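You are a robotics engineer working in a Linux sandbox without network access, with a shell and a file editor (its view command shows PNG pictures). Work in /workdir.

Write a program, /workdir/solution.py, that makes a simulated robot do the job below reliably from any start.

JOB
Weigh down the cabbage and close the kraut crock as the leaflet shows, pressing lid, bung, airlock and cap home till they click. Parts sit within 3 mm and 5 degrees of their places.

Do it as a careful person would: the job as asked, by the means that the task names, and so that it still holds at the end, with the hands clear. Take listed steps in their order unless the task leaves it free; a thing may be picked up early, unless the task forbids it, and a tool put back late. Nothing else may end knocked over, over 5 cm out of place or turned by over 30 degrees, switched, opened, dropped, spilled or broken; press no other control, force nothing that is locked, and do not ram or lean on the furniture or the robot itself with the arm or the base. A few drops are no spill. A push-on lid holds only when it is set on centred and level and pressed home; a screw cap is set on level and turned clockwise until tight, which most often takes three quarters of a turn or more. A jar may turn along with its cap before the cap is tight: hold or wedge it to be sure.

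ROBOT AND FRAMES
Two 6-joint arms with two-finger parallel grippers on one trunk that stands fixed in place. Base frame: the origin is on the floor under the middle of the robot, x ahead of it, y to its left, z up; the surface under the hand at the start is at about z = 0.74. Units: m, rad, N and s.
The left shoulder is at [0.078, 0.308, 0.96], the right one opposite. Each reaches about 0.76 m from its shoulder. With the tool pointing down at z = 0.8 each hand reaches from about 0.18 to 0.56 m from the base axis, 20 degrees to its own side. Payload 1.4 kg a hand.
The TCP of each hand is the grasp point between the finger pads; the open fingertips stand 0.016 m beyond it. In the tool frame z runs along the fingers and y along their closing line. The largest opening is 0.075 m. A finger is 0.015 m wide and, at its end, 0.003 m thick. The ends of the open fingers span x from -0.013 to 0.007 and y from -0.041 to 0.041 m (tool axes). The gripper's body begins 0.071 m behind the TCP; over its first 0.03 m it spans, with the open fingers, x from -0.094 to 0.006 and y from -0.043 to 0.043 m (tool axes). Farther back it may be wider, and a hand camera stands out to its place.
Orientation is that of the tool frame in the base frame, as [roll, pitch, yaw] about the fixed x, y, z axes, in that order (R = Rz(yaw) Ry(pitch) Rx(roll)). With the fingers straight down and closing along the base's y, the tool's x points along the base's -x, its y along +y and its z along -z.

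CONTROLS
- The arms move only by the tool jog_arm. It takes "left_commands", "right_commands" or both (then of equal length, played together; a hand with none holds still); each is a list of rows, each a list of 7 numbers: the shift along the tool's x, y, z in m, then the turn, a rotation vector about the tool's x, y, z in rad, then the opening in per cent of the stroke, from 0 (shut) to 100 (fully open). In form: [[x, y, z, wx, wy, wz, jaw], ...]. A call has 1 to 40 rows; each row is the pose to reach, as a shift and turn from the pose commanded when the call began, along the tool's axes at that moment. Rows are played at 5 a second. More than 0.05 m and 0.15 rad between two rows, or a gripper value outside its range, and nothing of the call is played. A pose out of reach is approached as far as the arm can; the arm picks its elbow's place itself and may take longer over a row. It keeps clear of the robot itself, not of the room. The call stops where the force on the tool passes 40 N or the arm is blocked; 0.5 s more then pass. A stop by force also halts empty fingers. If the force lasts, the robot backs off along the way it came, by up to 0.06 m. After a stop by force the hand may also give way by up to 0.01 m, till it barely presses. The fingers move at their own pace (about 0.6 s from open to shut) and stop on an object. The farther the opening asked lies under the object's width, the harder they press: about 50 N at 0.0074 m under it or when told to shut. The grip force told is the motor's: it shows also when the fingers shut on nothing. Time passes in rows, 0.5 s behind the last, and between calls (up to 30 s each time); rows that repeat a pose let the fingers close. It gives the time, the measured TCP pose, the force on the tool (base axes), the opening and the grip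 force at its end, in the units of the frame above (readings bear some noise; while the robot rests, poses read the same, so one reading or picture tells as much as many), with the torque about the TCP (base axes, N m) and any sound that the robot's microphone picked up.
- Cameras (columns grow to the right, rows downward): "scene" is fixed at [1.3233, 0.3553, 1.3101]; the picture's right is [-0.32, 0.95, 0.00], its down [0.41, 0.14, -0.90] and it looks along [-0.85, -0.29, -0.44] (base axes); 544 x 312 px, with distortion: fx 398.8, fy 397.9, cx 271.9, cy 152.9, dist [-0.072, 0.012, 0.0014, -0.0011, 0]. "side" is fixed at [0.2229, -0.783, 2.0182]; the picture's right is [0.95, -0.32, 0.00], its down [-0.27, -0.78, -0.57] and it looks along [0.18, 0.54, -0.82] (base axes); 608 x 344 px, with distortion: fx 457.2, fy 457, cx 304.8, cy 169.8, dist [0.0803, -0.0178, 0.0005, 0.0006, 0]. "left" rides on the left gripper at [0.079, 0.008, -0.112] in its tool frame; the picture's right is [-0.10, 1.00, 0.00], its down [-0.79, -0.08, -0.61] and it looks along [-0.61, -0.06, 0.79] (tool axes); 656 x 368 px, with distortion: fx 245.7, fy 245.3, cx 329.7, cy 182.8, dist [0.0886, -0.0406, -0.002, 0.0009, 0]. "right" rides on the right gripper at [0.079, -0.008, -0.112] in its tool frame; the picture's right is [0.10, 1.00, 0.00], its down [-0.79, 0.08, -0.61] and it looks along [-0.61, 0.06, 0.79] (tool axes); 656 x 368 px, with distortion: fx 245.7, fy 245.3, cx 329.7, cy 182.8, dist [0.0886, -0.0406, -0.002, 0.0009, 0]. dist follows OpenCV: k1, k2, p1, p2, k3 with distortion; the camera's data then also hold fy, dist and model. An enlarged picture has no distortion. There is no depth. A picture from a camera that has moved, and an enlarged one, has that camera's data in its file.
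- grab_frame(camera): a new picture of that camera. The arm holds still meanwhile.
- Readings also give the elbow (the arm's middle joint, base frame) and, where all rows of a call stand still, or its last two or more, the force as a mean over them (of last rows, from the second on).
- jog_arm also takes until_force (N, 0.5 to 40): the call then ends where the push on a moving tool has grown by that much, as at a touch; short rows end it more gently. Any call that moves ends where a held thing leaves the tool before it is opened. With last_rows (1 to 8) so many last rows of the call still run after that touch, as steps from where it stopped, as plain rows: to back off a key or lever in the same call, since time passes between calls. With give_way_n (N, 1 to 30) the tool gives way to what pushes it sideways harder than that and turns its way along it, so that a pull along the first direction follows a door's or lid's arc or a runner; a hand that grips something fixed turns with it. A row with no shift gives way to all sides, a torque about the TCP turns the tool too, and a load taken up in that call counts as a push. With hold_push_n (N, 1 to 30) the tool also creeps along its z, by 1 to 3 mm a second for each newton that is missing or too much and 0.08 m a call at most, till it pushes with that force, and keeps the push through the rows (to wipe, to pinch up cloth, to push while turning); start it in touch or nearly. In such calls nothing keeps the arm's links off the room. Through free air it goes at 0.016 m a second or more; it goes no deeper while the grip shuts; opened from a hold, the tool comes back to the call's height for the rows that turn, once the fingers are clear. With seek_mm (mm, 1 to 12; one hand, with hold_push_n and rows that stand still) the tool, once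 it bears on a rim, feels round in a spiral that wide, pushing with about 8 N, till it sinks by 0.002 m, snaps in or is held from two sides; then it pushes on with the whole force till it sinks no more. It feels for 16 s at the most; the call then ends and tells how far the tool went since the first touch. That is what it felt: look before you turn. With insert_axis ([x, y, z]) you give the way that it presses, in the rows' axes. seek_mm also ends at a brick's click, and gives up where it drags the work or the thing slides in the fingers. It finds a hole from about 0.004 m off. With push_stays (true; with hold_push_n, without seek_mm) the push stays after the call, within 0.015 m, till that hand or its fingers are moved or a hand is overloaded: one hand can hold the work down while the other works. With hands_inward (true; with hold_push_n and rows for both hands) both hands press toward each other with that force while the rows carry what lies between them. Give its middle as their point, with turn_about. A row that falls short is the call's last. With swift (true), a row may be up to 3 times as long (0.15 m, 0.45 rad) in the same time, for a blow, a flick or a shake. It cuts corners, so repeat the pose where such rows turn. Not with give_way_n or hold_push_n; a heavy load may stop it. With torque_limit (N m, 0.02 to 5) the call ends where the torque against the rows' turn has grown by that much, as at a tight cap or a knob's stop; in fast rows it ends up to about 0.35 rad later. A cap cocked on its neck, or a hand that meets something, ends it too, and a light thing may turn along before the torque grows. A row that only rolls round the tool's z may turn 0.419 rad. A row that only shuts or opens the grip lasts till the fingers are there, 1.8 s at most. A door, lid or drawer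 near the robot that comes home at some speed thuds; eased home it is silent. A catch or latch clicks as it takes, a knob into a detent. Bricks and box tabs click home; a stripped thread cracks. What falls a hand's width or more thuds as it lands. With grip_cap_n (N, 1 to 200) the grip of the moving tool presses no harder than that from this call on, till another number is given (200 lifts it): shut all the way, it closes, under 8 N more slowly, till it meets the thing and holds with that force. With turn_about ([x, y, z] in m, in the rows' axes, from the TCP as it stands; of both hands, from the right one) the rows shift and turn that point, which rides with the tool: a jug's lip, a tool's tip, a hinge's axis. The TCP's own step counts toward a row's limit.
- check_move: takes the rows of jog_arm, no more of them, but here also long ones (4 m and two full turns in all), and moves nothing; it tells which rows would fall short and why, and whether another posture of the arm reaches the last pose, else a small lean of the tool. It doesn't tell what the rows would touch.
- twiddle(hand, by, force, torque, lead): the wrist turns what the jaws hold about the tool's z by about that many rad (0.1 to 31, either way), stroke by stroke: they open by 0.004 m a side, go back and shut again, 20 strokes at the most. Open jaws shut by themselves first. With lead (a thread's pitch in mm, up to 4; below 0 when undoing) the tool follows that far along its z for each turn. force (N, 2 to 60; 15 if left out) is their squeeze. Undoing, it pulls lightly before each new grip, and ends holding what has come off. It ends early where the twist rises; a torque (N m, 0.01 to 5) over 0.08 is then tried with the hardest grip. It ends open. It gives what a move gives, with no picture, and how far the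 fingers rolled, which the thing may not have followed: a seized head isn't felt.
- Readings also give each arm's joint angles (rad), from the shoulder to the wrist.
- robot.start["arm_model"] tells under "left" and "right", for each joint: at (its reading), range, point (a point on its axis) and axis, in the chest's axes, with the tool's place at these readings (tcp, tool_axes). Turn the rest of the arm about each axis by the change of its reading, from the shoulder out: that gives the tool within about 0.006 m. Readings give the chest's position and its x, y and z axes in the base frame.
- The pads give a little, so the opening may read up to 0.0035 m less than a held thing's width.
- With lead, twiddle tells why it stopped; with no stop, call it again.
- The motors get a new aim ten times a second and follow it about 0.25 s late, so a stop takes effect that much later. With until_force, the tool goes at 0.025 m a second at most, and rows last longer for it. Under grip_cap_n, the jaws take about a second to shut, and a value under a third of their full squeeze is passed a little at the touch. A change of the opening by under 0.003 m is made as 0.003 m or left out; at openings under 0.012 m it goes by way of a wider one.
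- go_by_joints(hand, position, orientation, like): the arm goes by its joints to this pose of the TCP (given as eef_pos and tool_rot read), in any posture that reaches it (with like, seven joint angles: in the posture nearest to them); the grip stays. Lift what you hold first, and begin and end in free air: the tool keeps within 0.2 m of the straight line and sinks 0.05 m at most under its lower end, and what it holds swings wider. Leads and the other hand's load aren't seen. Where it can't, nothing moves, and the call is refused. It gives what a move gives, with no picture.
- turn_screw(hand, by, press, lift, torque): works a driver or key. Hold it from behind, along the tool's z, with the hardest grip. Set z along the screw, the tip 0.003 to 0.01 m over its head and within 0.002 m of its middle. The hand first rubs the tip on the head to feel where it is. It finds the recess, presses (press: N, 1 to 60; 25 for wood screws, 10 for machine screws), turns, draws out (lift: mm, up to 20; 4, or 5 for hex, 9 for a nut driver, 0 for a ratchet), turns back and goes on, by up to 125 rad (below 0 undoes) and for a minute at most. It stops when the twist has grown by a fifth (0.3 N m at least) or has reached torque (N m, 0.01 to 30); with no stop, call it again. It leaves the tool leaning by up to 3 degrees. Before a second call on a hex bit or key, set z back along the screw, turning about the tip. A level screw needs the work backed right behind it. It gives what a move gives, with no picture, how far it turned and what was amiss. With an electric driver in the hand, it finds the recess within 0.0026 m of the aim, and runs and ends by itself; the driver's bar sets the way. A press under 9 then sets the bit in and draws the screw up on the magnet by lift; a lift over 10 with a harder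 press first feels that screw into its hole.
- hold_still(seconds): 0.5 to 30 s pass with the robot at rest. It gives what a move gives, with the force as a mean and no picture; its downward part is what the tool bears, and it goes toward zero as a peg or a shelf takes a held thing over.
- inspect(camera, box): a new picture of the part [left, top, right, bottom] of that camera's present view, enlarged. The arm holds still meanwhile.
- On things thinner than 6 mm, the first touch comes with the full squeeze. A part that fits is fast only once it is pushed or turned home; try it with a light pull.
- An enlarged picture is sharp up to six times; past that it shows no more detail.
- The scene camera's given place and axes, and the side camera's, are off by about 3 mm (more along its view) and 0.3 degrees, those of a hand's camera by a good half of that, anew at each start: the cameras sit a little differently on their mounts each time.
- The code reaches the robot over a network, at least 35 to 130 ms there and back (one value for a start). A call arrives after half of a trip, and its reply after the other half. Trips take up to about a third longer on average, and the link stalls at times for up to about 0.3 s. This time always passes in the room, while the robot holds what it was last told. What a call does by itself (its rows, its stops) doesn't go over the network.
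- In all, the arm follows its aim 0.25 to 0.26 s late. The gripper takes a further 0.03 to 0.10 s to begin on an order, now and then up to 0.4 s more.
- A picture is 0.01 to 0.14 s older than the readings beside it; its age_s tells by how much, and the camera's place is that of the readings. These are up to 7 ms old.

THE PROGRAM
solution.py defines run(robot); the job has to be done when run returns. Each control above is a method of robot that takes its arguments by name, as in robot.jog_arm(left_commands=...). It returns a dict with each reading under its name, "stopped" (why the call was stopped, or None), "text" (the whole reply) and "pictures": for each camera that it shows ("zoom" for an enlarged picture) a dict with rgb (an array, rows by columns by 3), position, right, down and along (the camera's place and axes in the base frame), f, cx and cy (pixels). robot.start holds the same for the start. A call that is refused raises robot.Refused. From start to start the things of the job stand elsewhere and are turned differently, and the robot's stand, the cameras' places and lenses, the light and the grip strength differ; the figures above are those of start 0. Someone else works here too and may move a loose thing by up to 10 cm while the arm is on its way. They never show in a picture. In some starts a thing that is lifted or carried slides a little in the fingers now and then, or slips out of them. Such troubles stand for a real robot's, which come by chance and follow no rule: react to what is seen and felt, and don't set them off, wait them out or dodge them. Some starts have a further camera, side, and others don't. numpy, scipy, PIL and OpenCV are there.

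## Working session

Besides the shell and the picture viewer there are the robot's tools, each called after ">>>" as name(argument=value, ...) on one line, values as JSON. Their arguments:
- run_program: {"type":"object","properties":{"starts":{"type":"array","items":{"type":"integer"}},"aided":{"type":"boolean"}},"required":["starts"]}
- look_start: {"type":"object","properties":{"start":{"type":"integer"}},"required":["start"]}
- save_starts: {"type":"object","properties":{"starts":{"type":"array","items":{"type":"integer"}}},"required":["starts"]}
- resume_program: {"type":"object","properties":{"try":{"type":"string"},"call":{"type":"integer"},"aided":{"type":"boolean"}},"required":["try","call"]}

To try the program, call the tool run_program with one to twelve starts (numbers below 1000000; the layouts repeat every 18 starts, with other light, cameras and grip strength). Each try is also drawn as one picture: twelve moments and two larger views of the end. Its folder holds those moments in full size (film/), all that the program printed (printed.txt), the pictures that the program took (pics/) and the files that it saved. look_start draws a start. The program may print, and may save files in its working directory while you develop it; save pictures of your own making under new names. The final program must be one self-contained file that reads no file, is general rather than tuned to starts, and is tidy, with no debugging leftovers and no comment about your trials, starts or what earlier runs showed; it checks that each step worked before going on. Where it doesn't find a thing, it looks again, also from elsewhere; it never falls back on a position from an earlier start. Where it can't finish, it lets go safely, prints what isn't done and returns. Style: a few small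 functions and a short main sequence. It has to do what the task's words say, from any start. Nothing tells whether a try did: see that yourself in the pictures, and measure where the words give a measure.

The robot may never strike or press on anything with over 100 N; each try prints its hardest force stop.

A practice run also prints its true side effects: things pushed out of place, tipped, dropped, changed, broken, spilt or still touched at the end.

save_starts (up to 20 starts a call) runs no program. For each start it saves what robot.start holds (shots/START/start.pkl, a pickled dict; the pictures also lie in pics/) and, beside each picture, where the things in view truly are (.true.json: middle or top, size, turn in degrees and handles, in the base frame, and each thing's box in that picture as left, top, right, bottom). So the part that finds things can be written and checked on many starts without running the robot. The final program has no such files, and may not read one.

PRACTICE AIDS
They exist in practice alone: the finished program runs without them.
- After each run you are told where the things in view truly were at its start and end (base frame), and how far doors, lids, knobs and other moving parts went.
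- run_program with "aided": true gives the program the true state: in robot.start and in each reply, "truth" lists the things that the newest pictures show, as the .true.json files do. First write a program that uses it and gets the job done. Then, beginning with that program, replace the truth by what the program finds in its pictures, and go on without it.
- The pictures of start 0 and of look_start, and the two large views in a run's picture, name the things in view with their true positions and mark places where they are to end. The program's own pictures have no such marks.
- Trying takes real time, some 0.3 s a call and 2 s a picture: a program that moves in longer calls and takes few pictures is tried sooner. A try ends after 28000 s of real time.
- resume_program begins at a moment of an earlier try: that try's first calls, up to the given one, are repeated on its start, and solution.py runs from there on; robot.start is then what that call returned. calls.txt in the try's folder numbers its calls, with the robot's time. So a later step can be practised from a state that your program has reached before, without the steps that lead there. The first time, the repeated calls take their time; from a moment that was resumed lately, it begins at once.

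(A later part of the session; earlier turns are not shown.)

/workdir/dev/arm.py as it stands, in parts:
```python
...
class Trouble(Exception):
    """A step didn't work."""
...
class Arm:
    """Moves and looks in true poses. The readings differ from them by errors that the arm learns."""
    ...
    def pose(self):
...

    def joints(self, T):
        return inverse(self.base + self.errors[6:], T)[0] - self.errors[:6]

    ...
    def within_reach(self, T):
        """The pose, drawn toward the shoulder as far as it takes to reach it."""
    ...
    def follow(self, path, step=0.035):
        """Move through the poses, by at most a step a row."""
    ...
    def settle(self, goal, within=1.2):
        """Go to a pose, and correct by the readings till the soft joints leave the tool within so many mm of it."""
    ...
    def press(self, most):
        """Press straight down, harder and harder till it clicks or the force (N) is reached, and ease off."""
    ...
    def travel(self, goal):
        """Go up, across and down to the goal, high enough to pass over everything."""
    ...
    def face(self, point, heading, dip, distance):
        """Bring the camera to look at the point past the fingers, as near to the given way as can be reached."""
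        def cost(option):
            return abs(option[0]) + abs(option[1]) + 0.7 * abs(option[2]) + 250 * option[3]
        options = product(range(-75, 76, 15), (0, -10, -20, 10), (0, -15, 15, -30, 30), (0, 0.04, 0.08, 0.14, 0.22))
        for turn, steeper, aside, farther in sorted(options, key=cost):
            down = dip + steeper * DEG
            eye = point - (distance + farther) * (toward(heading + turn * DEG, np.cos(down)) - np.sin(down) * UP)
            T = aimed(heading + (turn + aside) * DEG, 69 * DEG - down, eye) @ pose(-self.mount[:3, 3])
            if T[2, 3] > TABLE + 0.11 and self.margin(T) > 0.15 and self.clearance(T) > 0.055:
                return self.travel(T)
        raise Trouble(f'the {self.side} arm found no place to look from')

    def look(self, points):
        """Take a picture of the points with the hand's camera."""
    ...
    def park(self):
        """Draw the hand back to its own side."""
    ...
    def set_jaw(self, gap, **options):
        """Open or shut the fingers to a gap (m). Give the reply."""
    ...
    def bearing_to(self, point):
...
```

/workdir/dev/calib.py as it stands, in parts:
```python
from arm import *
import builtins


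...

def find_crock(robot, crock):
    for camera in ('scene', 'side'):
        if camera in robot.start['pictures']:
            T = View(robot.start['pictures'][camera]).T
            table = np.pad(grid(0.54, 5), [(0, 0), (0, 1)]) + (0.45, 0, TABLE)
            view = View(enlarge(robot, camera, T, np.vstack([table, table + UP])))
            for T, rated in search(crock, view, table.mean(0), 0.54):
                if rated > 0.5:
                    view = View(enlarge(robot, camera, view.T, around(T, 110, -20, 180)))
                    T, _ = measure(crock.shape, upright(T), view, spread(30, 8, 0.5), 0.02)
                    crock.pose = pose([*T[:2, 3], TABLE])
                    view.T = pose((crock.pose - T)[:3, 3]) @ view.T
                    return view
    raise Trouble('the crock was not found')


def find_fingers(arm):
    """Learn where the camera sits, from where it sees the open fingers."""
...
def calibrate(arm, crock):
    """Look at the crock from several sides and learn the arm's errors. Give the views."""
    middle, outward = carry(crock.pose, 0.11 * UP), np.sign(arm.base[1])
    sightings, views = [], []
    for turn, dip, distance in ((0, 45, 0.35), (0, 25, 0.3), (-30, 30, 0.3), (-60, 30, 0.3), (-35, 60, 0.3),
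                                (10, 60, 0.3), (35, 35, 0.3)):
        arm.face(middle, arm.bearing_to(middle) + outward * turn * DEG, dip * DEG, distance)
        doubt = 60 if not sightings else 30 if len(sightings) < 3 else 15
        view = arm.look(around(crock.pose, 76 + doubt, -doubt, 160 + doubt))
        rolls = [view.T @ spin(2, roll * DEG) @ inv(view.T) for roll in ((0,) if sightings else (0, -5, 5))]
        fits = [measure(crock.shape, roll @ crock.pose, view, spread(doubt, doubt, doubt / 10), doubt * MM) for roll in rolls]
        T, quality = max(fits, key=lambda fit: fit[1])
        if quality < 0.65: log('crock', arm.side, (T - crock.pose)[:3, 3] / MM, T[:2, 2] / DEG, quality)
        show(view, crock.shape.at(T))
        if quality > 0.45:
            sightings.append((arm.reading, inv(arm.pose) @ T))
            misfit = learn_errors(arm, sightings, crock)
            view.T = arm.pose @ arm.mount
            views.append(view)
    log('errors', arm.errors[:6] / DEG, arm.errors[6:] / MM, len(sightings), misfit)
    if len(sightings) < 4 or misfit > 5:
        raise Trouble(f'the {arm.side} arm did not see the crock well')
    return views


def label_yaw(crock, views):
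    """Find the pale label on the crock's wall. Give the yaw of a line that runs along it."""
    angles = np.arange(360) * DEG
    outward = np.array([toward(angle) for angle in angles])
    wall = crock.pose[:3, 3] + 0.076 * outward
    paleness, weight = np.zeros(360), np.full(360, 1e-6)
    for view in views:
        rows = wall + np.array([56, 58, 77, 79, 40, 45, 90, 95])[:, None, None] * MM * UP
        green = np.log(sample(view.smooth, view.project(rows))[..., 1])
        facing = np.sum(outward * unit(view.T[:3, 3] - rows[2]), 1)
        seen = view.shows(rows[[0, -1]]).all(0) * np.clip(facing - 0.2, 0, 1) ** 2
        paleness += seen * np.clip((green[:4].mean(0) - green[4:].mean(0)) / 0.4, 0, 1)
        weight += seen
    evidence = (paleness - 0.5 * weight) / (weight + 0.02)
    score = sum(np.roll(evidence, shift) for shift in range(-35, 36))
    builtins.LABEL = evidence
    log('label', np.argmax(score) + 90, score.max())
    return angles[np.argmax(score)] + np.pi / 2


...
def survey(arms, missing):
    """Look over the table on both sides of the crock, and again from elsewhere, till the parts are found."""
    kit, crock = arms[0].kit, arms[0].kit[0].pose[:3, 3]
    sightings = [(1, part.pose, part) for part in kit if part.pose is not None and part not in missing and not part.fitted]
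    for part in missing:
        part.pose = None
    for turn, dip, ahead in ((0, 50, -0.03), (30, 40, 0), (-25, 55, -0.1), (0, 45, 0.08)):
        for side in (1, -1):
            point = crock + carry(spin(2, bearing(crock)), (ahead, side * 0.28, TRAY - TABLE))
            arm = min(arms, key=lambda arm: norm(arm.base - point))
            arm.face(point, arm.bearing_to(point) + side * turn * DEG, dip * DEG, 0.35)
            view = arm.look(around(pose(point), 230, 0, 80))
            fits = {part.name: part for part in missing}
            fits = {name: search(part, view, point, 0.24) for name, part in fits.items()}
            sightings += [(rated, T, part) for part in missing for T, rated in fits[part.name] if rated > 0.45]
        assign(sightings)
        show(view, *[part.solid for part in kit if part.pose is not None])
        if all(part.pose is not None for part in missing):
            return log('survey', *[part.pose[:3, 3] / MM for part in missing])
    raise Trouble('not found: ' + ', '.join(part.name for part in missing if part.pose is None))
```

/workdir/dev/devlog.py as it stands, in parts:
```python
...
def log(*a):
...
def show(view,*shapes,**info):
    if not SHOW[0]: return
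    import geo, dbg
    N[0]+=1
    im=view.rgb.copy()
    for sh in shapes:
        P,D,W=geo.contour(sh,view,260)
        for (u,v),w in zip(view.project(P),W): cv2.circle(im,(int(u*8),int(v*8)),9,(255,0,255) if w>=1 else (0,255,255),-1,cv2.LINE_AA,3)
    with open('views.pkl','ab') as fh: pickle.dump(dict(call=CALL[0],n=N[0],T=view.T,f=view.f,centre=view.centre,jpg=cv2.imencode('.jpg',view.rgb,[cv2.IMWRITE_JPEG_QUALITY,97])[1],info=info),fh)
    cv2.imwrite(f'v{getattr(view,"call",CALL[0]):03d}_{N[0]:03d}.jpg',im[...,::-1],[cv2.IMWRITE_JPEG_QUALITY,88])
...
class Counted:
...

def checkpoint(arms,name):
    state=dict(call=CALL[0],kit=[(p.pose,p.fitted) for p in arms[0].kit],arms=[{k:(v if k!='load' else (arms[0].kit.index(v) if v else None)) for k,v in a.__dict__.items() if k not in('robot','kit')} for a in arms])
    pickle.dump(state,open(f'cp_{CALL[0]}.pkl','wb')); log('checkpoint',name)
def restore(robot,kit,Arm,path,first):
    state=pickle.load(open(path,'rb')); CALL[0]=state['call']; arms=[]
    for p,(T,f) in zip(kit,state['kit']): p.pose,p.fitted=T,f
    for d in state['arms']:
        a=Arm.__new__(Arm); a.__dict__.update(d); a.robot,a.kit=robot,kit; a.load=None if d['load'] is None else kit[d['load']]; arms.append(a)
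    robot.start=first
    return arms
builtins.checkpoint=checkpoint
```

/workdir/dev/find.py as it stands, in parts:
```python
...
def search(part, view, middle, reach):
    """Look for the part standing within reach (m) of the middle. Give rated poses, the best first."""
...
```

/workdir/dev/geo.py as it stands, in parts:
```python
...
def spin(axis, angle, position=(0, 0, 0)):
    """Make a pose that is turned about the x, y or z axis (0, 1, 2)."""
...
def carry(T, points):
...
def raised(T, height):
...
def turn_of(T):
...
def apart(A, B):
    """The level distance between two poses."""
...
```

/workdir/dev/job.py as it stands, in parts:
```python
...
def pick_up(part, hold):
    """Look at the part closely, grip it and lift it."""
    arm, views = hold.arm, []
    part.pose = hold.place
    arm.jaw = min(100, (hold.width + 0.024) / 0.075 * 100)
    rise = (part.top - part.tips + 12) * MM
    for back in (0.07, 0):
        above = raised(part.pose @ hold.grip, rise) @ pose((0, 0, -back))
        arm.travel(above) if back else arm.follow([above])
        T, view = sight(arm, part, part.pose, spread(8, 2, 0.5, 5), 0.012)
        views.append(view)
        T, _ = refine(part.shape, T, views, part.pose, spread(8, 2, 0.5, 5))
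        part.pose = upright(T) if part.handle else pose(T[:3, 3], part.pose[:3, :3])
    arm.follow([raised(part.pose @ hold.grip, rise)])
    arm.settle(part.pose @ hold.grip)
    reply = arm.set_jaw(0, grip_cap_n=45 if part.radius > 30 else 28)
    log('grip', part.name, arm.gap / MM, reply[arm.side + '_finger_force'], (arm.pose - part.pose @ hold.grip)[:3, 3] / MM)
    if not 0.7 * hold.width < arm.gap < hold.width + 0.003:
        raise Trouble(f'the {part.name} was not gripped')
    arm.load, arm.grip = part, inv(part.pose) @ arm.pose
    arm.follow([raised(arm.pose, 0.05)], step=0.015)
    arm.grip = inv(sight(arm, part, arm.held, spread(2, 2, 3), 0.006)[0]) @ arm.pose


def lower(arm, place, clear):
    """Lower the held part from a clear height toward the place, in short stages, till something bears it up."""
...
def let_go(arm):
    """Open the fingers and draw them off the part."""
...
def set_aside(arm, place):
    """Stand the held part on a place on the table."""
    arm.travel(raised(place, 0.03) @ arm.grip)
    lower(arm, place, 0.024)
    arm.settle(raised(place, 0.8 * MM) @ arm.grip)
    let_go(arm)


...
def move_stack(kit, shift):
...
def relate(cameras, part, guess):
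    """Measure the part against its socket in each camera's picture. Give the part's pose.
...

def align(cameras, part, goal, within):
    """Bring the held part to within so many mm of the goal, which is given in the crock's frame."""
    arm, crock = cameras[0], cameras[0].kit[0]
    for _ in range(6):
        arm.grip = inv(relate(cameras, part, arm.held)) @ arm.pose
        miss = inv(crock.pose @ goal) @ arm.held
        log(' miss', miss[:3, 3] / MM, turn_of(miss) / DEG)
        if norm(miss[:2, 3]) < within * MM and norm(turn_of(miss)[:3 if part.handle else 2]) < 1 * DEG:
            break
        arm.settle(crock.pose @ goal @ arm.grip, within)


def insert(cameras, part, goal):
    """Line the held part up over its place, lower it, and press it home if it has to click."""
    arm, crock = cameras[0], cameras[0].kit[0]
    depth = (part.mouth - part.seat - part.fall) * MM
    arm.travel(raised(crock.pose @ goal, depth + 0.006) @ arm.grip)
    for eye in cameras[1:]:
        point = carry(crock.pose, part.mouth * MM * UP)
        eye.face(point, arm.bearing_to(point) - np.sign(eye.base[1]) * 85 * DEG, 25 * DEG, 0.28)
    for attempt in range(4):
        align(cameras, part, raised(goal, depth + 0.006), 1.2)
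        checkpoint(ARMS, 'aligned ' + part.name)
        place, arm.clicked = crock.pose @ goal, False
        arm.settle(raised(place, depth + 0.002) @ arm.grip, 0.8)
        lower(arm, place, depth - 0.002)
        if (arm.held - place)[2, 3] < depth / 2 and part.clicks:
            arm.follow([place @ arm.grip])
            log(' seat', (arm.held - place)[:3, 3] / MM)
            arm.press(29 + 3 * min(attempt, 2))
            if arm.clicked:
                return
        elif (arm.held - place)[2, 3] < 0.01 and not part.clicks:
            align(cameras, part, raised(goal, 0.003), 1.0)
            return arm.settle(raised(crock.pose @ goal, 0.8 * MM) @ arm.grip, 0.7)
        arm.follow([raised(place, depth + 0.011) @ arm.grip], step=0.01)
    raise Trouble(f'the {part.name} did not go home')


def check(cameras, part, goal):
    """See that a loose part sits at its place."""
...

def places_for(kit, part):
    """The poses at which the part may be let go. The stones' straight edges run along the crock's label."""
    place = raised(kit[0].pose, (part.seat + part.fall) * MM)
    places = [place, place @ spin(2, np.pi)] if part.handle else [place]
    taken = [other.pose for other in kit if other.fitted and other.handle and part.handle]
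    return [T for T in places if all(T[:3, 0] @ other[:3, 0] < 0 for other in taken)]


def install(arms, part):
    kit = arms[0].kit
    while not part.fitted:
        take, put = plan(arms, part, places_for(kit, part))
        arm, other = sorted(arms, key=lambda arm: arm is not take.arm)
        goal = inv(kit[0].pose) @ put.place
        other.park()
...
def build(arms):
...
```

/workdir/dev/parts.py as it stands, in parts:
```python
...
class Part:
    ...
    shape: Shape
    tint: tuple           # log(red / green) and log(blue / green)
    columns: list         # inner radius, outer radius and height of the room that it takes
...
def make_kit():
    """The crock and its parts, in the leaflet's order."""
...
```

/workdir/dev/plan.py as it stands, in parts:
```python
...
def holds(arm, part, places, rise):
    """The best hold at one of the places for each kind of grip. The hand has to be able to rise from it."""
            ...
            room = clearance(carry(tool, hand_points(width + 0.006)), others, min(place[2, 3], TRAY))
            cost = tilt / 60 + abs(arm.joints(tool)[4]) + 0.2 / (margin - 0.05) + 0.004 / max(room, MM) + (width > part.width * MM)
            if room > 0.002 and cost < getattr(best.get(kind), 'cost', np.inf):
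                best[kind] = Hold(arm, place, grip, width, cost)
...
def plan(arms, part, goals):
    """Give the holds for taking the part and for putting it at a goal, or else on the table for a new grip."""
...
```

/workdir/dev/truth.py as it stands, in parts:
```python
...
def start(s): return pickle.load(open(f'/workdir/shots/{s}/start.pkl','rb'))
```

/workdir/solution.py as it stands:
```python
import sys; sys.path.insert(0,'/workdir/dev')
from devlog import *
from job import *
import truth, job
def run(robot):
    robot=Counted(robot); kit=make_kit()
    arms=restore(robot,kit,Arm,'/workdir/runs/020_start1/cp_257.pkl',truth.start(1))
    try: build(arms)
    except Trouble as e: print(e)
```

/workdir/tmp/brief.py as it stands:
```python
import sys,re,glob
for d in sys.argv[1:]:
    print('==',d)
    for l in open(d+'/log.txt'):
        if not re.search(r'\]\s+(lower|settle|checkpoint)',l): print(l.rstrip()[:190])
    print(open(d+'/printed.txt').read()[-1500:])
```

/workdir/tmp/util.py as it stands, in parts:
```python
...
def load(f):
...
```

```bash
cd /workdir && python3 - <<'EOF'
p='dev/job.py'; s=open(p).read()
a=s.index("def align("); b=s.index("def places_for")
s=s[:a]+'''def align(cameras, part, goal, within):
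    """Bring the held part to within so many mm of the goal, which is given in the crock's frame."""
    arm, crock = cameras[0], cameras[0].kit[0]
    for step in range(10):
        arm.grip = inv(relate(cameras, part, arm.held)) @ arm.pose
        miss = inv(crock.pose @ goal) @ arm.held
        log(' miss', miss[:3, 3] / MM, turn_of(miss) / DEG)
        shift, turn = miss[:3, 3] / MM * (1, 1, 0.5), turn_of(miss) / DEG * (1, 1, bool(part.handle))
        if max(norm(shift) / within, norm(turn)) < 1 + 0.3 * max(step - 4, 0):
            return
        arm.settle(crock.pose @ goal @ arm.grip, within)
    raise Trouble(f'the {part.name} could not be lined up')


def insert(cameras, part, goal):
    """Line the held part up over its place, lower it, and press it home if it has to click."""
    arm, crock = cameras[0], cameras[0].kit[0]
    depth = (part.mouth - part.seat - part.fall) * MM
    arm.travel(raised(crock.pose @ goal, depth + 0.008) @ arm.grip)
    for eye in cameras[1:]:
        point = carry(crock.pose, part.mouth * MM * UP)
        eye.face(point, arm.bearing_to(point) - np.sign(eye.base[1]) * 85 * DEG, 25 * DEG, 0.28)
    for attempt in range(4):
        align(cameras, part, raised(goal, depth + 0.004), 1.0 if part.clicks else 1.6)
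        checkpoint('aligned ' + part.name)
        place, arm.clicked = crock.pose @ goal, False
        lower(arm, place, depth + 0.001)
        left = (arm.held - place)[2, 3]
        if part.clicks and left < depth - 0.002:
            arm.follow([place @ arm.grip])
            log(' seat', (arm.held - place)[:3, 3] / MM)
            arm.press(29 + 3 * min(attempt, 2))
            if arm.clicked:
                return
        elif not part.clicks and left < 0.01:
            return align(cameras, part, raised(goal, 0.002), 1.0)
        arm.follow([raised(place, depth + 0.011) @ arm.grip], step=0.01)
    raise Trouble(f'the {part.name} did not go home')


def sits_right(cameras, part, place):
    """Tell whether a loose part is seen at its place, which is given in the crock's frame."""
    arm, crock = cameras[0], cameras[0].kit[0]
    if len(cameras) == 1:
        point = carry(crock.pose, 0.13 * UP)
        arm.face(point, arm.bearing_to(point), 65 * DEG, 0.22)
    part.pose = relate(cameras, part, part.pose)
    miss = inv(crock.pose @ place) @ part.pose
    log('placed', part.name, miss[:3, 3] / MM, turn_of(miss) / DEG)
    shift, turn = miss[:3, 3] / MM * (1, 1, 0.5), turn_of(miss) / DEG * (1, 1, bool(part.handle))
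    return norm(shift) < (3 if part.fall else 2.2) and norm(turn) < 3.5


'''+s[b:]
a=s.index("def install(")
s=s[:a]+'''def fit(cameras, part, goal):
    """Put the held part in, let go of it, and see that it is right."""
    crock, place = cameras[0].kit[0], raised(goal, -part.fall * MM)
    insert(cameras, part, goal)
    let_go(cameras[0])
    if part.clicks or sits_right(cameras, part, place):
        part.pose, part.fitted = crock.pose @ place, True
        checkpoint('fitted ' + part.name)


def recover(arms):
    """Draw back, and find the crock and the loose parts anew."""
    kit = arms[0].kit
    for arm in arms:
        if not arm.holds():
            arm.load = None
            arm.set_jaw(arm.gap + 0.012)
        arm.follow([arm.within_reach(raised(arm.pose, 0.04))], step=0.015)
        if not arm.load:
            arm.park()
    checkpoint('recovering')
    found = find_crock(arms[0].robot, kit[0])[0]
    if apart(found, kit[0].pose) > 0.008:
        move_stack(kit, (found - kit[0].pose)[:3, 3])
    if not any(arm.load for arm in arms):
        survey(arms, [part for part in kit if not part.fitted])


def install(arms, part):
    """Bring a part to its place, by way of the table if it needs a new grip. After a mishap, try again."""
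    kit = arms[0].kit
    for _ in range(8):
        try:
            if not any(arm.load for arm in arms):
                take, put = plan(arms, part, places_for(kit, part))
                arm, other = sorted(arms, key=lambda arm: arm is not take.arm)
                goal = inv(kit[0].pose) @ put.place
                other.park()
                pick_up(part, take)
                checkpoint('holding ' + part.name)
            if put.place[2, 3] < TRAY:
                set_aside(arm, put.place)
            else:
                fit([arm, other] if part.seat > 150 else [arm], part, goal)
        except Trouble as trouble:
            print(f'Looking again, as {trouble}.')
            log('TROUBLE', trouble)
            recover(arms)
        if part.fitted:
            return
    raise Trouble(f'the {part.name} would not go to its place')


# ---------------------------------------------------------------- the job

def get_bearings(arms):
    """Find the crock, learn the arms' errors on it, and find its label and the parts."""
    kit, crock = arms[0].kit, arms[0].kit[0]
    crock.pose, view = find_crock(arms[0].robot, crock)
    views = [view]
    for arm in arms:
        find_fingers(arm)
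    for arm, other in (arms, arms[::-1]):
        other.park()
        views += calibrate(arm, crock)
    arms[1].park()
    crock.pose = crock.pose @ spin(2, label_yaw(crock, views))
    survey(arms, kit[1:])
    checkpoint('surveyed')


def withdraw(arm):
    """Put back what the hand still holds, and take it clear."""
    try:
        if arm.holds():
            set_aside(arm, arm.load.pose)
        if arm.kit[0].pose is not None:
            arm.park()
    except (Trouble, arm.robot.Refused) as trouble:
        print(f'The {arm.side} hand is not clear: {trouble}.')


def run(robot):
    kit = make_kit()
    arms = [Arm(robot, side, kit) for side in ('left', 'right')]
    watch(arms)
    try:
        get_bearings(arms)
        for part in kit[1:]:
            install(arms, part)
        print('The crock is weighed down and closed.')
    except (Trouble, robot.Refused) as trouble:
        print(f'Stopped, as {trouble}. Not fitted:', ', '.join(part.name for part in kit if not part.fitted))
    for arm in arms:
        withdraw(arm)
'''
s=s.replace("""    lower(arm, place, 0.024)
    arm.settle(raised(place, 0.8 * MM) @ arm.grip)""","""    lower(arm, place, 0.024)
    arm.settle(raised(place, MM) @ arm.grip)""")
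s=s.replace("""    if not 0.7 * hold.width < arm.gap < hold.width + 0.003:
        raise Trouble(f'the {part.name} was not gripped')
""","""    if not 0.7 * hold.width < arm.gap < hold.width + 0.003:
        raise Trouble(f'the {part.name} was not gripped')
""")
open(p,'w').write(s)

p='dev/arm.py'; s=open(p).read()
s=s.replace("""    def joints(self, T):""","""    def holds(self):
        return bool(self.load) and self.gap > 0.6 * self.load.width * MM

    def joints(self, T):""")
open(p,'w').write(s)

p='dev/calib.py'; s=open(p).read()
s=s.replace("import builtins\n","").replace("    builtins.LABEL = evidence\n","")
s=s.replace("""def find_crock(robot, crock):
""",'''def find_crock(robot, crock):
    """Find the crock with a fixed camera. Give its pose and the view."""
''')
s=s.replace("""                    crock.pose = pose([*T[:2, 3], TABLE])
                    view.T = pose((crock.pose - T)[:3, 3]) @ view.T
                    return view
""","""                    view.T = raised(view.T, TABLE - T[2, 3])
                    return pose([*T[:2, 3], TABLE]), view
""")
s=s.replace("""        arm.face(middle, arm.bearing_to(middle) + outward * turn * DEG, dip * DEG, distance)
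        doubt""","""        if not arm.face(middle, arm.bearing_to(middle) + outward * turn * DEG, dip * DEG, distance):
            continue
        doubt""")
s=s.replace("if len(sightings) < 4 or misfit > 5","if len(sightings) < 3 or misfit > 5")
s=s.replace("""            arm.face(point, arm.bearing_to(point) + side * turn * DEG, dip * DEG, 0.35)
""","""            arm.face(point, arm.bearing_to(point) + side * turn * DEG, dip * DEG, 0.35)
""")
open(p,'w').write(s)

p='dev/arm.py'; s=open(p).read()
s=s.replace("""                return self.travel(T)
        raise Trouble(f'the {self.side} arm found no place to look from')
""","""                self.travel(T)
                return True
        return False
""").replace('''as near to the given way as can be reached."""''','''as near to the given way as can be. Tell if it went."""''')
open(p,'w').write(s)

p='dev/plan.py'; s=open(p).read()
s=s.replace("if room > 0.002 and cost","if room > 0 and cost").replace("0.004 / max(room, MM)","0.004 / max(room, 0.5 * MM)")
open(p,'w').write(s)

p='dev/devlog.py'; s=open(p).read()
s=s.replace("def checkpoint(arms,name):\n","ARMS=[]\ndef watch(arms): ARMS[:]=arms\nbuiltins.watch=watch\ndef checkpoint(name):\n    arms=ARMS\n")
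s=s.replace("    robot.start=first\n","    robot.start=first; watch(arms)\n    for a in arms: a.clicked=False\n")
s=s.replace("    import geo, dbg\n","    geo=sys.modules.get('geo') or builtins.GEO\n")
open(p,'w').write(s)
EOF
cat > build.py <<'EOF'
"""python3 build.py dev|final|resume RUN CALL : joins dev/*.py into solution.py"""
import re, sys, ast
mode = sys.argv[1]
text = open('/workdir/dev/head.txt').read()
for name in 'geo parts find kin arm calib plan job'.split():
    s = open(f'/workdir/dev/{name}.py').read()
    s = re.sub(r'^from (geo|parts|find|kin|arm|calib|plan) import \*\n', '', s, flags=re.M)
    text += ('' if name == 'geo' else '\n\n') + s.lstrip('\n')
if mode == 'final':
    drop = set()
    for node in ast.walk(ast.parse(text)):
        if isinstance(node, ast.Expr) and isinstance(node.value, ast.Call) and getattr(node.value.func, 'id', '') in ('log', 'show', 'checkpoint', 'watch'):
            drop |= set(range(node.lineno, node.end_lineno + 1))
    text = ''.join(l for i, l in enumerate(text.splitlines(True), 1) if i not in drop and '#dev' not in l)
    ast.parse(text)
    assert not re.search(r'(?<![\w.])(log|show|checkpoint|watch)\(', text.replace('log(red', '').replace('log(blue', ''))
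else:
    text += '''

import sys, types, builtins, traceback
sys.path.insert(0, '/workdir/dev')
import devlog
builtins.GEO = types.SimpleNamespace(contour=contour)
job_run = run
def run(robot):
    robot = devlog.Counted(robot)
'''
    if mode == 'dev':
        text += '    job_run(robot)\n'
    else:
        d, call = sys.argv[2], sys.argv[3]
        text += f'''    import truth
    kit = make_kit()
    arms = devlog.restore(robot, kit, Arm, '/workdir/runs/{d}/cp_{call}.pkl', truth.start({int(d.split('start')[1])}))
    kit[0].fitted = True
    try:
        {sys.argv[4] if sys.argv[4:] else 'pass'}
        for part in kit[1:]:
            if not part.fitted: install(arms, part)
    except Trouble as e: print('stopped', e)
    for arm in arms: withdraw(arm)
'''
open('/workdir/solution.py', 'w').write(text)
print(len(text.splitlines()), 'lines')
EOF
cat > dev/head.txt <<'EOF'
"""Weigh down the cabbage and close the kraut crock.

In the leaflet's order: plate, two stones, lid, bung, airlock cup, bell, cap. Each part is found by
laying a model of its edges on the pictures, lined up with its place by the hands' cameras, and
lowered. Lid, bung, cup and cap are pressed till they click.
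"""
EOF
python3 - <<'EOF'
p='/workdir/dev/calib.py'; s=open(p).read()
s=s.replace("        if quality < 0.65: log('crock', arm.side, (T - crock.pose)[:3, 3] / MM, T[:2, 2] / DEG, quality)\n","        if quality < 0.65: log('crock', arm.side, (T - crock.pose)[:3, 3] / MM, T[:2, 2] / DEG, quality)  #dev\n")
s=s.replace("            return log('survey', *[part.pose[:3, 3] / MM for part in missing])\n","            log('survey', *[part.pose[:3, 3] / MM for part in missing])\n            return\n")
open(p,'w').write(s)
EOF
python3 build.py final && python3 -m pyflakes solution.py; python3 build.py dev; python3 -c "import solution"
```

```text
1081 linesTraceback (most recent call last):
  File "/workdir/build.py", line 15, in <module>
    ast.parse(text)
    ~~~~~~~~~^^^^^^
    return compile(source, filename, mode, flags,
                   _feature_version=feature_version, optimize=optimize)
  File "<unknown>", line 893
    if quality < 0.3:
    ^^
IndentationError: expected an indented block after 'for' statement on line 892
```

>>> run_program(starts=[36,43,50])

```text
start 36: the program ran to its end; ended at 304 s after 252 calls; force stops 0; side effects: none; picture: runs/022_start36/film.png
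truly, at the start (base frame, m): kraut crock middle [0.554, 0.012, 0.82], turned -135.0 degrees; brine plate middle [0.625, 0.265, 0.762], turned -90.0 degrees; stone weight middle [0.47, 0.351, 0.761], turned 0.0 degrees; stone weight middle [0.47, 0.241, 0.761], turned 0.0 degrees; airlock bell middle [0.491, -0.308, 0.767], turned -176.0 degrees; crock lid middle [0.598, -0.253, 0.762], turned -86.0 degrees; bung middle [0.464, -0.197, 0.758], turned -86.0 degrees; airlock cup middle [0.459, -0.267, 0.783], turned -86.0 degrees; dust cap middle [0.521, -0.388, 0.752], turned -86.0 degrees; crock weights tray middle [0.555, 0.305, 0.747], turned -90.0 degrees
truly, at the end (base frame, m): kraut crock middle [0.554, 0.012, 0.82], turned -135.0 degrees; brine plate middle [0.625, 0.264, 0.762], turned -90.0 degrees; stone weight middle [0.47, 0.351, 0.761], turned 0.0 degrees; stone weight middle [0.47, 0.241, 0.761], turned 0.0 degrees; airlock bell middle [0.491, -0.308, 0.767], turned -176.0 degrees; crock lid middle [0.598, -0.253, 0.762], turned -86.0 degrees; bung middle [0.464, -0.197, 0.758], turned -86.0 degrees; airlock cup middle [0.459, -0.267, 0.783], turned -86.0 degrees; dust cap middle [0.521, -0.388, 0.752], turned -86.0 degrees; crock weights tray middle [0.555, 0.305, 0.747], turned -90.0 degrees; folded blue t-shirt middle [0.549, 0.726, 0.789], turned 90.0 degrees
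Looking again, as the plate is not where it should be.
Looking again, as the plate is not where it should be.
Looking again, as the plate is not where it should be.
Looking again, as the plate is not where it should be.
Looking again, as the plate is not where it should be.
Looking again, as the plate is not where it should be.
Looking again, as the plate is not where it should be.
Looking again, as the plate is not where it should be.
Stopped, as the plate would not go to its place. Not fitted: plate, stone, stone, lid, bung, cup, bell, cap

start 43: the program ran to its end; ended at 753 s after 703 calls; force stops 1, the hardest at 41 N; side effects: kraut weight is still touched; picture: runs/022_start43/film.png
truly, at the start (base frame, m): kraut crock middle [0.336, 0.447, 0.82], turned 0.0 degrees; brine plate middle [0.219, 0.665, 0.762], turned -45.0 degrees; stone weight middle [0.049, 0.616, 0.761], turned 45.0 degrees; stone weight middle [0.127, 0.538, 0.761], turned 45.0 degrees; airlock bell middle [0.559, 0.134, 0.767], turned -45.0 degrees; crock lid middle [0.598, 0.279, 0.762], turned -45.0 degrees; bung middle [0.46, 0.233, 0.758], turned -45.0 degrees; airlock cup middle [0.502, 0.177, 0.783], turned -45.0 degrees; dust cap middle [0.629, 0.127, 0.752], turned -45.0 degrees; crock weights tray middle [0.141, 0.643, 0.747], turned -45.0 degrees; kraut crock leaflet middle [0.584, 0.616, 0.873], turned -40.0 degrees; airlock parts tray middle [0.573, 0.212, 0.751], turned -45.0 degrees
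truly, at the end (base frame, m): kraut crock middle [0.336, 0.446, 0.82], turned 0.0 degrees; brine plate middle [0.336, 0.448, 0.863], turned -92.0 degrees; stone weight middle [0.356, 0.4, 0.938], turned -175.0 degrees; stone weight middle [0.335, 0.478, 0.866], turned 0.0 degrees; airlock bell middle [0.559, 0.134, 0.767], turned -45.0 degrees; crock lid middle [0.598, 0.279, 0.762], turned -45.0 degrees; bung middle [0.46, 0.233, 0.758], turned -45.0 degrees; airlock cup middle [0.502, 0.177, 0.783], turned -45.0 degrees; dust cap middle [0.629, 0.127, 0.752], turned -45.0 degrees; kraut crock leaflet middle [0.584, 0.616, 0.873], turned -40.0 degrees; airlock parts tray middle [0.573, 0.212, 0.751], turned -45.0 degrees; crock weights tray middle [0.141, 0.643, 0.747], turned -45.0 degrees
Looking again, as the plate is not where it should be.
Looking again, as the left arm stopped in row 2 (left hand): the force on the tool passed its limit at 41 N (the readings are from after the stop); the commanded pose is now the measured one.
Looking again, as the stone could not be lined up.
Looking again, as the stone could not be lined up.
Looking again, as the stone could not be lined up.
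Looking again, as the stone could not be lined up.
Looking again, as the stone could not be lined up.
Looking again, as the stone could not be lined up.
Looking again, as the stone could not be lined up.
Stopped, as the stone would not go to its place. Not fitted: stone, lid, bung, cup, bell, cap
The left hand is not clear: row 1 steps farther than a row can; nothing moved.

start 50: the program ran to its end; ended at 336 s after 282 calls; force stops 0; side effects: none; picture: runs/022_start50/film.png
truly, at the start (base frame, m): kraut crock middle [0.608, 0.06, 0.82], turned 44.0 degrees; brine plate middle [0.675, 0.315, 0.762], turned -90.0 degrees; stone weight middle [0.52, 0.401, 0.761], turned 0.0 degrees; stone weight middle [0.52, 0.291, 0.761], turned 0.0 degrees; airlock bell middle [0.54, -0.3, 0.767], turned -90.0 degrees; crock lid middle [0.67, -0.225, 0.762], turned -90.0 degrees; bung middle [0.54, -0.16, 0.758], turned -90.0 degrees; airlock cup middle [0.53, -0.23, 0.783], turned -90.0 degrees; dust cap middle [0.585, -0.355, 0.752], turned -90.0 degrees; crock weights tray middle [0.605, 0.355, 0.747], turned -90.0 degrees
truly, at the end (base frame, m): kraut crock middle [0.608, 0.06, 0.82], turned 44.0 degrees; brine plate middle [0.672, 0.316, 0.762], turned -94.0 degrees; stone weight middle [0.52, 0.401, 0.761], turned 0.0 degrees; stone weight middle [0.52, 0.291, 0.761], turned 0.0 degrees; airlock bell middle [0.54, -0.3, 0.767], turned -90.0 degrees; crock lid middle [0.67, -0.225, 0.762], turned -90.0 degrees; bung middle [0.54, -0.16, 0.758], turned -90.0 degrees; airlock cup middle [0.53, -0.23, 0.783], turned -90.0 degrees; dust cap middle [0.585, -0.355, 0.752], turned -90.0 degrees
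Looking again, as the plate is not where it should be.
Looking again, as the plate is not where it should be.
Looking again, as the plate is not where it should be.
Looking again, as the plate is not where it should be.
Looking again, as the plate is not where it should be.
Looking again, as the plate is not where it should be.
Looking again, as the plate is not where it should be.
Looking again, as the plate is not where it should be.
Stopped, as the plate would not go to its place. Not fitted: plate, stone, stone, lid, bung, cup, bell, cap
```

```bash
cd /workdir && head -20 runs/022_start36/log.txt | cut -c1-200; head -20 runs/022_start50/log.txt | cut -c1-200; python3 tmp/brief.py runs/022_start43 | head -120; cd runs; python3 ../tmp/mont.py ../tmp/m.png 3 0.66 $(ls 022_start36/v*.jpg | sed -n 15,20p) $(ls 022_start50/v*.jpg | sed -n 15,20p)
```

```text
[3] fingers left [ 1.   0.  -0.6] 0.477
[4] fingers right [0.4 0.5 0.6] 0.471
[19] errors [-0.   0.4  0.1 -1.6 -1.1 -0.8] [-12.3   2.8   2.2] 7 1.7
[34] errors [ 0.   0.3  0.1  2.6  1.  -2. ] [ 4.5  6.3 -1.6] 7 1.1
[35] label 226 29.9
[39] survey [616.7 270.5 744. ] [464.5 214.7 741.4] [465.  326.3 741. ] [ 591.3 -250.5  742.1] [ 456.3 -194.8  743.5] [ 452.2 -264.9  743. ] [ 484.1 -305.9  743.6] [ 514.4 -385.7  743.4]
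[39] checkpoint surveyed
[39] plan plate left 45.0 0.016 5.4 [550.1  15.2 845. ]
[42] sight plate [ 1.9 -0.8 -0.9] [ 0.3  0.  -0.8] 0.783 0.115
[44] sight plate [-0.1  0.7  0.4] [ 0.3 -0.1 -1. ] 0.779 0.151
[46]  settle 0 [-1.  -0.2  0.8]
[47] grip plate 15.2 50.2 [-0.9 -0.   0.8]
[49] sight plate [ 0.4 -0.1 -0. ] [0.2 0.1 0.4] 0.586 0.223
[49] checkpoint holding plate
[51]  socket left [0.2 1.7 0.5] [-0.  -0.1  0. ] 0.790
[51]  part [-0.  -0.2 -0. ] [-0.3 -0.3 -0.1] 0.607
[51]  miss [-0.9 -3.1  5.3] [-0.2 -0.5 -0.1]
[52]  settle 0 [0.4 0.  0.4]
[53]  socket left [0.3 0.5 0.1] [-0.1 -0.1 -0. ] 0.760
[53]  part [-0.1  0.   0. ] [-0.  -0.   0.1] 0.608
[3] fingers left [-1.1 -2.4 -0.1] 0.520
[4] fingers right [ 0.7  0.7 -2. ] 0.431
[19] errors [ 0.  -0.   0.2  1.5 -2.5 -1.1] [-11.7   7.2  -1.9] 7 2.3
[34] errors [ 0.3  0.   0.5 -0.3 -0.4 -3.6] [-11.6  11.5   0.3] 7 1.3
[35] label 405 32.5
[39] survey [654.4 330.8 743.7] [502.4 275.5 741.3] [503.1 386.8 741.2] [ 656.9 -211.5  741.6] [ 524.8 -148.9  743.1] [ 517.  -218.6  743.1] [ 528.  -288.5  742.5] [ 573.3 -342.6  743.1]
[39] checkpoint surveyed
[39] plan plate left 45.0 0.016 5.7 [594.5  73.9 845. ]
[42] sight plate [2.5 1.1 0.3] [ 0.6  0.  -0.3] 0.854 0.069
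[44] sight plate [ 0.   2.5 -0.1] [ 0.6 -0.   0.1] 0.828 0.061
[48]  settle 2 [ 0.3 -0.   0.7]
[49] grip plate 15.1 37.2 [-0.1  0.4 -0.3]
[51] sight plate [ 2.4  0.5 -1.2] [ 0.6 -0.2  0.3] 0.608 0.112
[51] checkpoint holding plate
[53]  socket left [0.8 2.4 1.5] [-0.  -0.2 -0. ] 0.836
[53]  part [ 0.  -0.6  0. ] [-0.2  0.1  0.1] 0.633
[53]  miss [-0.5 -3.5  2.2] [-0.1  0.2  0.4]
[54]  settle 0 [0.9 0.7 1.5]
[55]  socket left [-0.2 -0.2 -0.5] [-0.  -0.2 -0. ] 0.828
[55]  part [-0.3 -0.5 -0.1] [-0.1  0.   0. ] 0.615
== runs/022_start43
[3] fingers left [-2.2  0.6  3. ] 0.408
[4] fingers right [ 3.3  1.  -1.2] 0.489
[19] errors [-0.1 -0.1  0.2  1.6 -1.6  1.4] [ 7.5 -7.3 -1. ] 7 1.9
[30] errors [-0.3  1.5  0.  -0.2 -0.8  4.6] [  6.8 -13.6   1.1] 5 4.0
[31] label 362 32.9
[39] survey [214.2 669.5 747.3] [144.4 519.  743.7] [ 65.3 599.1 744.8] [593.6 278.8 746.7] [463.7 228.5 742.8] [506.4 174.2 745.3] [564.6 130.7 744.2] [636.8 125.4 744.1]
[39] plan plate left 0.000 0.016 3.8 [336.8 445.4 845. ]
[41] sight plate [ 0.5 -5.5 -1.2] [ 0.3  0.1 -0.5] 0.674 0.124
[43] sight plate [-8.9  3.  -0.4] [-0.  -0.   0.3] 0.069 0.437
[43] TROUBLE the plate is not where it should be
[58] survey [175.4 740.7 747.2] [144.2 518.9 743.8] [ 65.8 598.3 745.4] [600.  277.7 744.7] [462.6 228.3 743.1] [506.  172.6 745.2] [565.2 130.1 743.7] [635.9 124.8 744.1]
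[58] plan plate left 0.000 0.016 4.0 [346.4 447.9 845. ]
[60] sight plate [ 4.7 -5.8  0.3] [ 0.1 -0.  -0.2] 0.698 0.103
[62] sight plate [-0.  -0.5  0.8] [0.6 0.1 0.2] 0.670 0.050
[65] grip plate 14.8 40.3 [-0.2 -0.4  0.1]
[67] sight plate [-1.1 -0.3  1.2] [0.1 0.7 0. ] 0.789 0.052
[69]  socket left [-11.7  -4.3  -0.3] [ 0.3  0.1 -0. ] 0.874
[69]  part [ 0.1 -0.7 -0.3] [-0.5  0.2 -0.1] 0.810
[69]  miss [ 2.5 11.4  5.1] [-0.5 -0.2 -0.2]
[71]  socket left [-0.2  0.9 -0.1] [ 0.1  0.3 -0. ] 0.827
[71]  part [ 0.5 -0.2  0.5] [ 0.4 -0.7  0. ] 0.824
[71]  miss [ 0.1  0.3 -0.3] [ 0.7 -0.   0. ]
[86]  socket left [-0.6 -0.2  0.2] [0.3 0.1 0. ] 0.813
[86]  part [ 0.1 -1.2 -0.6] [-0.3 -0.   0. ] 0.709
[86]  miss [1.4 0.7 1.1] [ 0.  -0.3  0.2]
[88]  socket left [ 0.2 -0.1  0. ] [0.2 0.1 0. ] 0.807
[88]  part [ 0.3 -0.   0.3] [0.2 0.  0. ] 0.700
[88]  miss [0.3 0.3 0.1] [ 0. -0. -0.]
[92]  socket left [ 2.1  1.8 -0.2] [0.2 0.1 0. ] 0.821
[92]  part [ 2.   2.3 -2.2] [ 0.9 -0.3  0.3] 0.745
[92] placed plate [-0.2  0.5  0.1] [0.7 0.6 0.2]
[92] plan stone left 5.0 0.012 2.3 [336.3 446.  848.7]
[94] sight stone [ 2.1 -1.9  1.5] [-0.3 -0.3 -0.4] 0.751 0.062
[96] sight stone [ 0.1 -0.7  0.2] [-0.3 -0.3 -0.1] 0.731 0.059
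[99] grip stone 11.6 46.0 [ 0.3  0.4 -0.9]
[101] sight stone [ 0.7 -0.5  1. ] [-0.5 -1.1 -0.2] 0.740 0.050
[103]  socket left [-0.  -0.6  0.4] [ 0.4  0.1 -0. ] 0.827
[103]  part [ 2.  -0.1 -6.5] [-0.2 -3.4 -0.1] 0.807
[103]  miss [ 2.2 -1.7 -1.8] [-0.8 -3.5 -0.2]
[105]  socket left [ 0.3 -1.4  0. ] [0.4 0.1 0. ] 0.835
[105]  part [ 0.6  0.1 -0.7] [ 0.2 -0.1 -0. ] 0.813
[105]  miss [1.  2.4 0.1] [ 0.2 -0.4 -0.5]
[107]  socket left [-0.1 -0.   0.2] [0.4 0.1 0. ] 0.823
[107]  part [ 0.5 -0.1 -0.2] [ 0.1 -0.1  0.1] 0.815
[107]  miss [ 0.1  0.1 -0.6] [ 0.  -0.2  0.2]
[121]  socket left [-0.5  0.8 -0.1] [ 0.4  0.1 -0. ] 0.805
[121]  part [ 1.4 -0.5 -1.1] [-0.9 -0.5  0.2] 0.750
[121]  miss [ 1.9 -1.4  0.8] [-0.8 -0.4  0.2]
[123]  socket left [ 0.  -0.1 -0. ] [0.4 0.1 0. ] 0.831
[123]  part [ 0.8 -0.4 -0.1] [-0.5 -0.5 -0.2] 0.742
[123]  miss [ 0.6 -0.5 -0.7] [-0.6 -0.4 -0.3]
[127]  socket left [ 0.8 -0.2 -0.4] [ 0.2  0.1 -0. ] 0.815
[127]  part [ 0.3 -0.6 -2.6] [-1.7 -0.1  0.4] 0.745
[127] placed stone [ 0.1 -0.9 -0.9] [-1.7 -0.1  0.1]
[127] plan stone left 10.0 0.040 6.9 [336.8 444.4 848.7]
[129] sight stone [-3.  -2.   1.5] [-0.2 -0.4  0.2] 0.705 0.047
[131] sight stone [-0.9 -0.2  0.9] [-0.2 -0.4  0.2] 0.699 0.004
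[135] grip stone 39.7 42.6 [-0.3 -0.6  1.1]
[137] sight stone [-0.4  0.3  0.7] [ 0.1 -1.   0.1] 0.661 0.015
[140]  socket left [-2.7 -1.5  0. ] [-0.   0.2  0. ] 0.793
[140]  part [ 0.2 -0.5 -0.1] [ 0.  -0.5  0.3] 0.685
[140]  miss [-0.7  1.7  4.7] [ 0.3 -0.1 -0. ]
[142]  socket left [-0.2  0.4  0.5] [-0.   0.1 -0. ] 0.789
[142]  part [ 0.1 -0.7  0.3] [-0.1 -0.  -0.1] 0.677
[142]  miss [-0.   1.  -0.6] [ 0.1 -0.2  0. ]
[156]  socket left [-0.7  2.1 -0.9] [ 0.2  0.2 -0. ] 0.786
[156]  part [ 0.3  6.4 10.5] [11.6  0.5 -0.5] 0.692
[156]  miss [ 0.2 -1.6 14. ] [-10.7  -0.4  -0.4]
[163]  socket left [-1.  -0.  -4.1] [0.2 1.  0. ] 0.794
[163]  part [-1.2 -0.6  0. ] [-2.   0.1  1.8] 0.341
[163]  miss [0.9 3.2 4.4] [ 2.8 -0.4  2. ]
[164] TROUBLE the left arm stopped in row 2 (left hand): the force on the tool passed its limit at 41 N (the readings are from after the stop); the commanded pose is now the measured one
[171]  socket left [ 0.6 -2.2  4.9] [-0.   0.2 -0. ] 0.779
[171]  part [1.6 0.7 5.5] [13.6 -0.8 -0.6] 0.480
[171]  miss [-0.6 -3.2  5.5] [-13.7   1.2  -0.7]
[178]  socket left [-0.1 -0.8  0.5] [0.2 0.2 0. ] 0.745
[178]  part [-0.1  3.4  4.9] [ 6.   1.1 -0.9] 0.747
[178]  miss [-2.7 -2.8  7.2] [-16.   -0.3  -0.6]
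[185]  socket left [-0.5  0.3  0. ] [ 0.3  0.3 -0. ] 0.775
[185]  part [-0.  -0.6 -0. ] [ 0.1  0.  -0. ] 0.733
[185]  miss [-4.9  3.6  5. ] [-12.7  -0.6   1. ]
[192]  socket left [ 0.9 -1.2 -0. ] [ 0.3  0.4 -0. ] 0.784
[192]  part [ 0.6 -0.6  0. ] [-0.1 -0.   0. ] 0.708
[192]  miss [-5.   6.6  3.8] [-10.4  -1.2   1.8]
[199]  socket left [ 0.2 -0.7  0. ] [ 0.2  0.4 -0.1] 0.801
[199]  part [-0.  -0.7  0.1] [-0.2 -0.1  0.1] 0.690
[199]  miss [-4.7  7.   3.1] [-8.7 -1.8  2.5]
[206]  socket left [ 0.3 -0.5 -0.1] [ 0.1  0.6 -0. ] 0.762
[206]  part [-0.  -0.6  0.2] [-0.1 -0.1  0.1] 0.685
[206]  miss [-3.9  7.3  2.7] [-7.9 -2.1  3.2]
[213]  socket left [ 0.1 -0.4 -0.1] [0.  0.5 0. ] 0.786
[213]  part [ 0.2 -0.3  0.1] [ 0.   0.1 -0.1] 0.686
[213]  miss [-3.8  7.2  2.6] [-7.8 -2.3  3.4]
[220]  socket left [ 0.2 -0.8 -0.2] [ 0.   0.5 -0. ] 0.786
[220]  part [ 0.4 -0.8 -0. ] [-0.1 -0.1  0. ] 0.677
[220]  miss [-3.4  7.4  2.3] [-7.4 -2.5  3.7]
[227]  socket left [-0.  -0.7 -0.4] [-0.1  0.5 -0. ] 0.764
[227]  part [ 0.1 -0.5  0. ] [-0.1  0.  -0.1] 0.682
[227]  miss [-3.6  7.3  2.3] [-7.3 -2.4  3.6]
[234]  socket left [ 0.6 -2.   0.8] [ 0.2  0.6 -0. ] 0.762
[234]  part [ 0.3 -0.7  0.3] [ 0.1  0.  -0. ] 0.672
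[234]  miss [-3.7  7.6  0.9] [-6.8 -2.4  3.7]
[240] TROUBLE the stone could not be lined up
[247]  socket left [-5.3 -3.8  1.1] [-0.4  0.4  0. ] 0.396
[247]  part [ 0.3 -0.4  0.6] [-0.2 -0.2  0.1] 0.637
[247]  miss [-8.6 37.4 25.8] [-0.4  0.6  4.9]
[254]  socket left [-9.9 -1.3  0.5] [-0.1  0.7 -0. ] 0.796
[254]  part [ 0.1 -0.8 -0. ] [-0.2 -0.1 -0.2] 0.631
[254]  miss [-19.   33.9  23.1] [-0.5  0.1  4.6]
[261]  socket left [-0.6 -0.5 -0.2] [ 0.1  0.2 -0. ] 0.798
[261]  part [ 0.6 -0.3  0.2] [-0.1  0.1 -0.4] 0.604
[261]  miss [-19.   30.8  21. ] [-1.1 -0.6  4.1]
[268]  socket left [-0.1 -0.3  0.1] [0.1 0.2 0. ] 0.798
[268]  part [ 0.3 -0.6  0. ] [ 0. -0.  0.] 0.634
[268]  miss [-17.7  28.6  18.3] [-1.7 -1.2  3.9]
[275]  socket left [-0.3  0.5  0.1] [0.2 0.3 0. ] 0.797
[275]  part [ 0.1 -0.1  0.5] [-0.  -0.1  0.2] 0.631
[275]  miss [-17.3  27.3  17.9] [-1.8 -1.5  4. ]
[282]  socket left [ 0.7 -1.1  0.1] [ 0.   0.2 -0. ] 0.782
```

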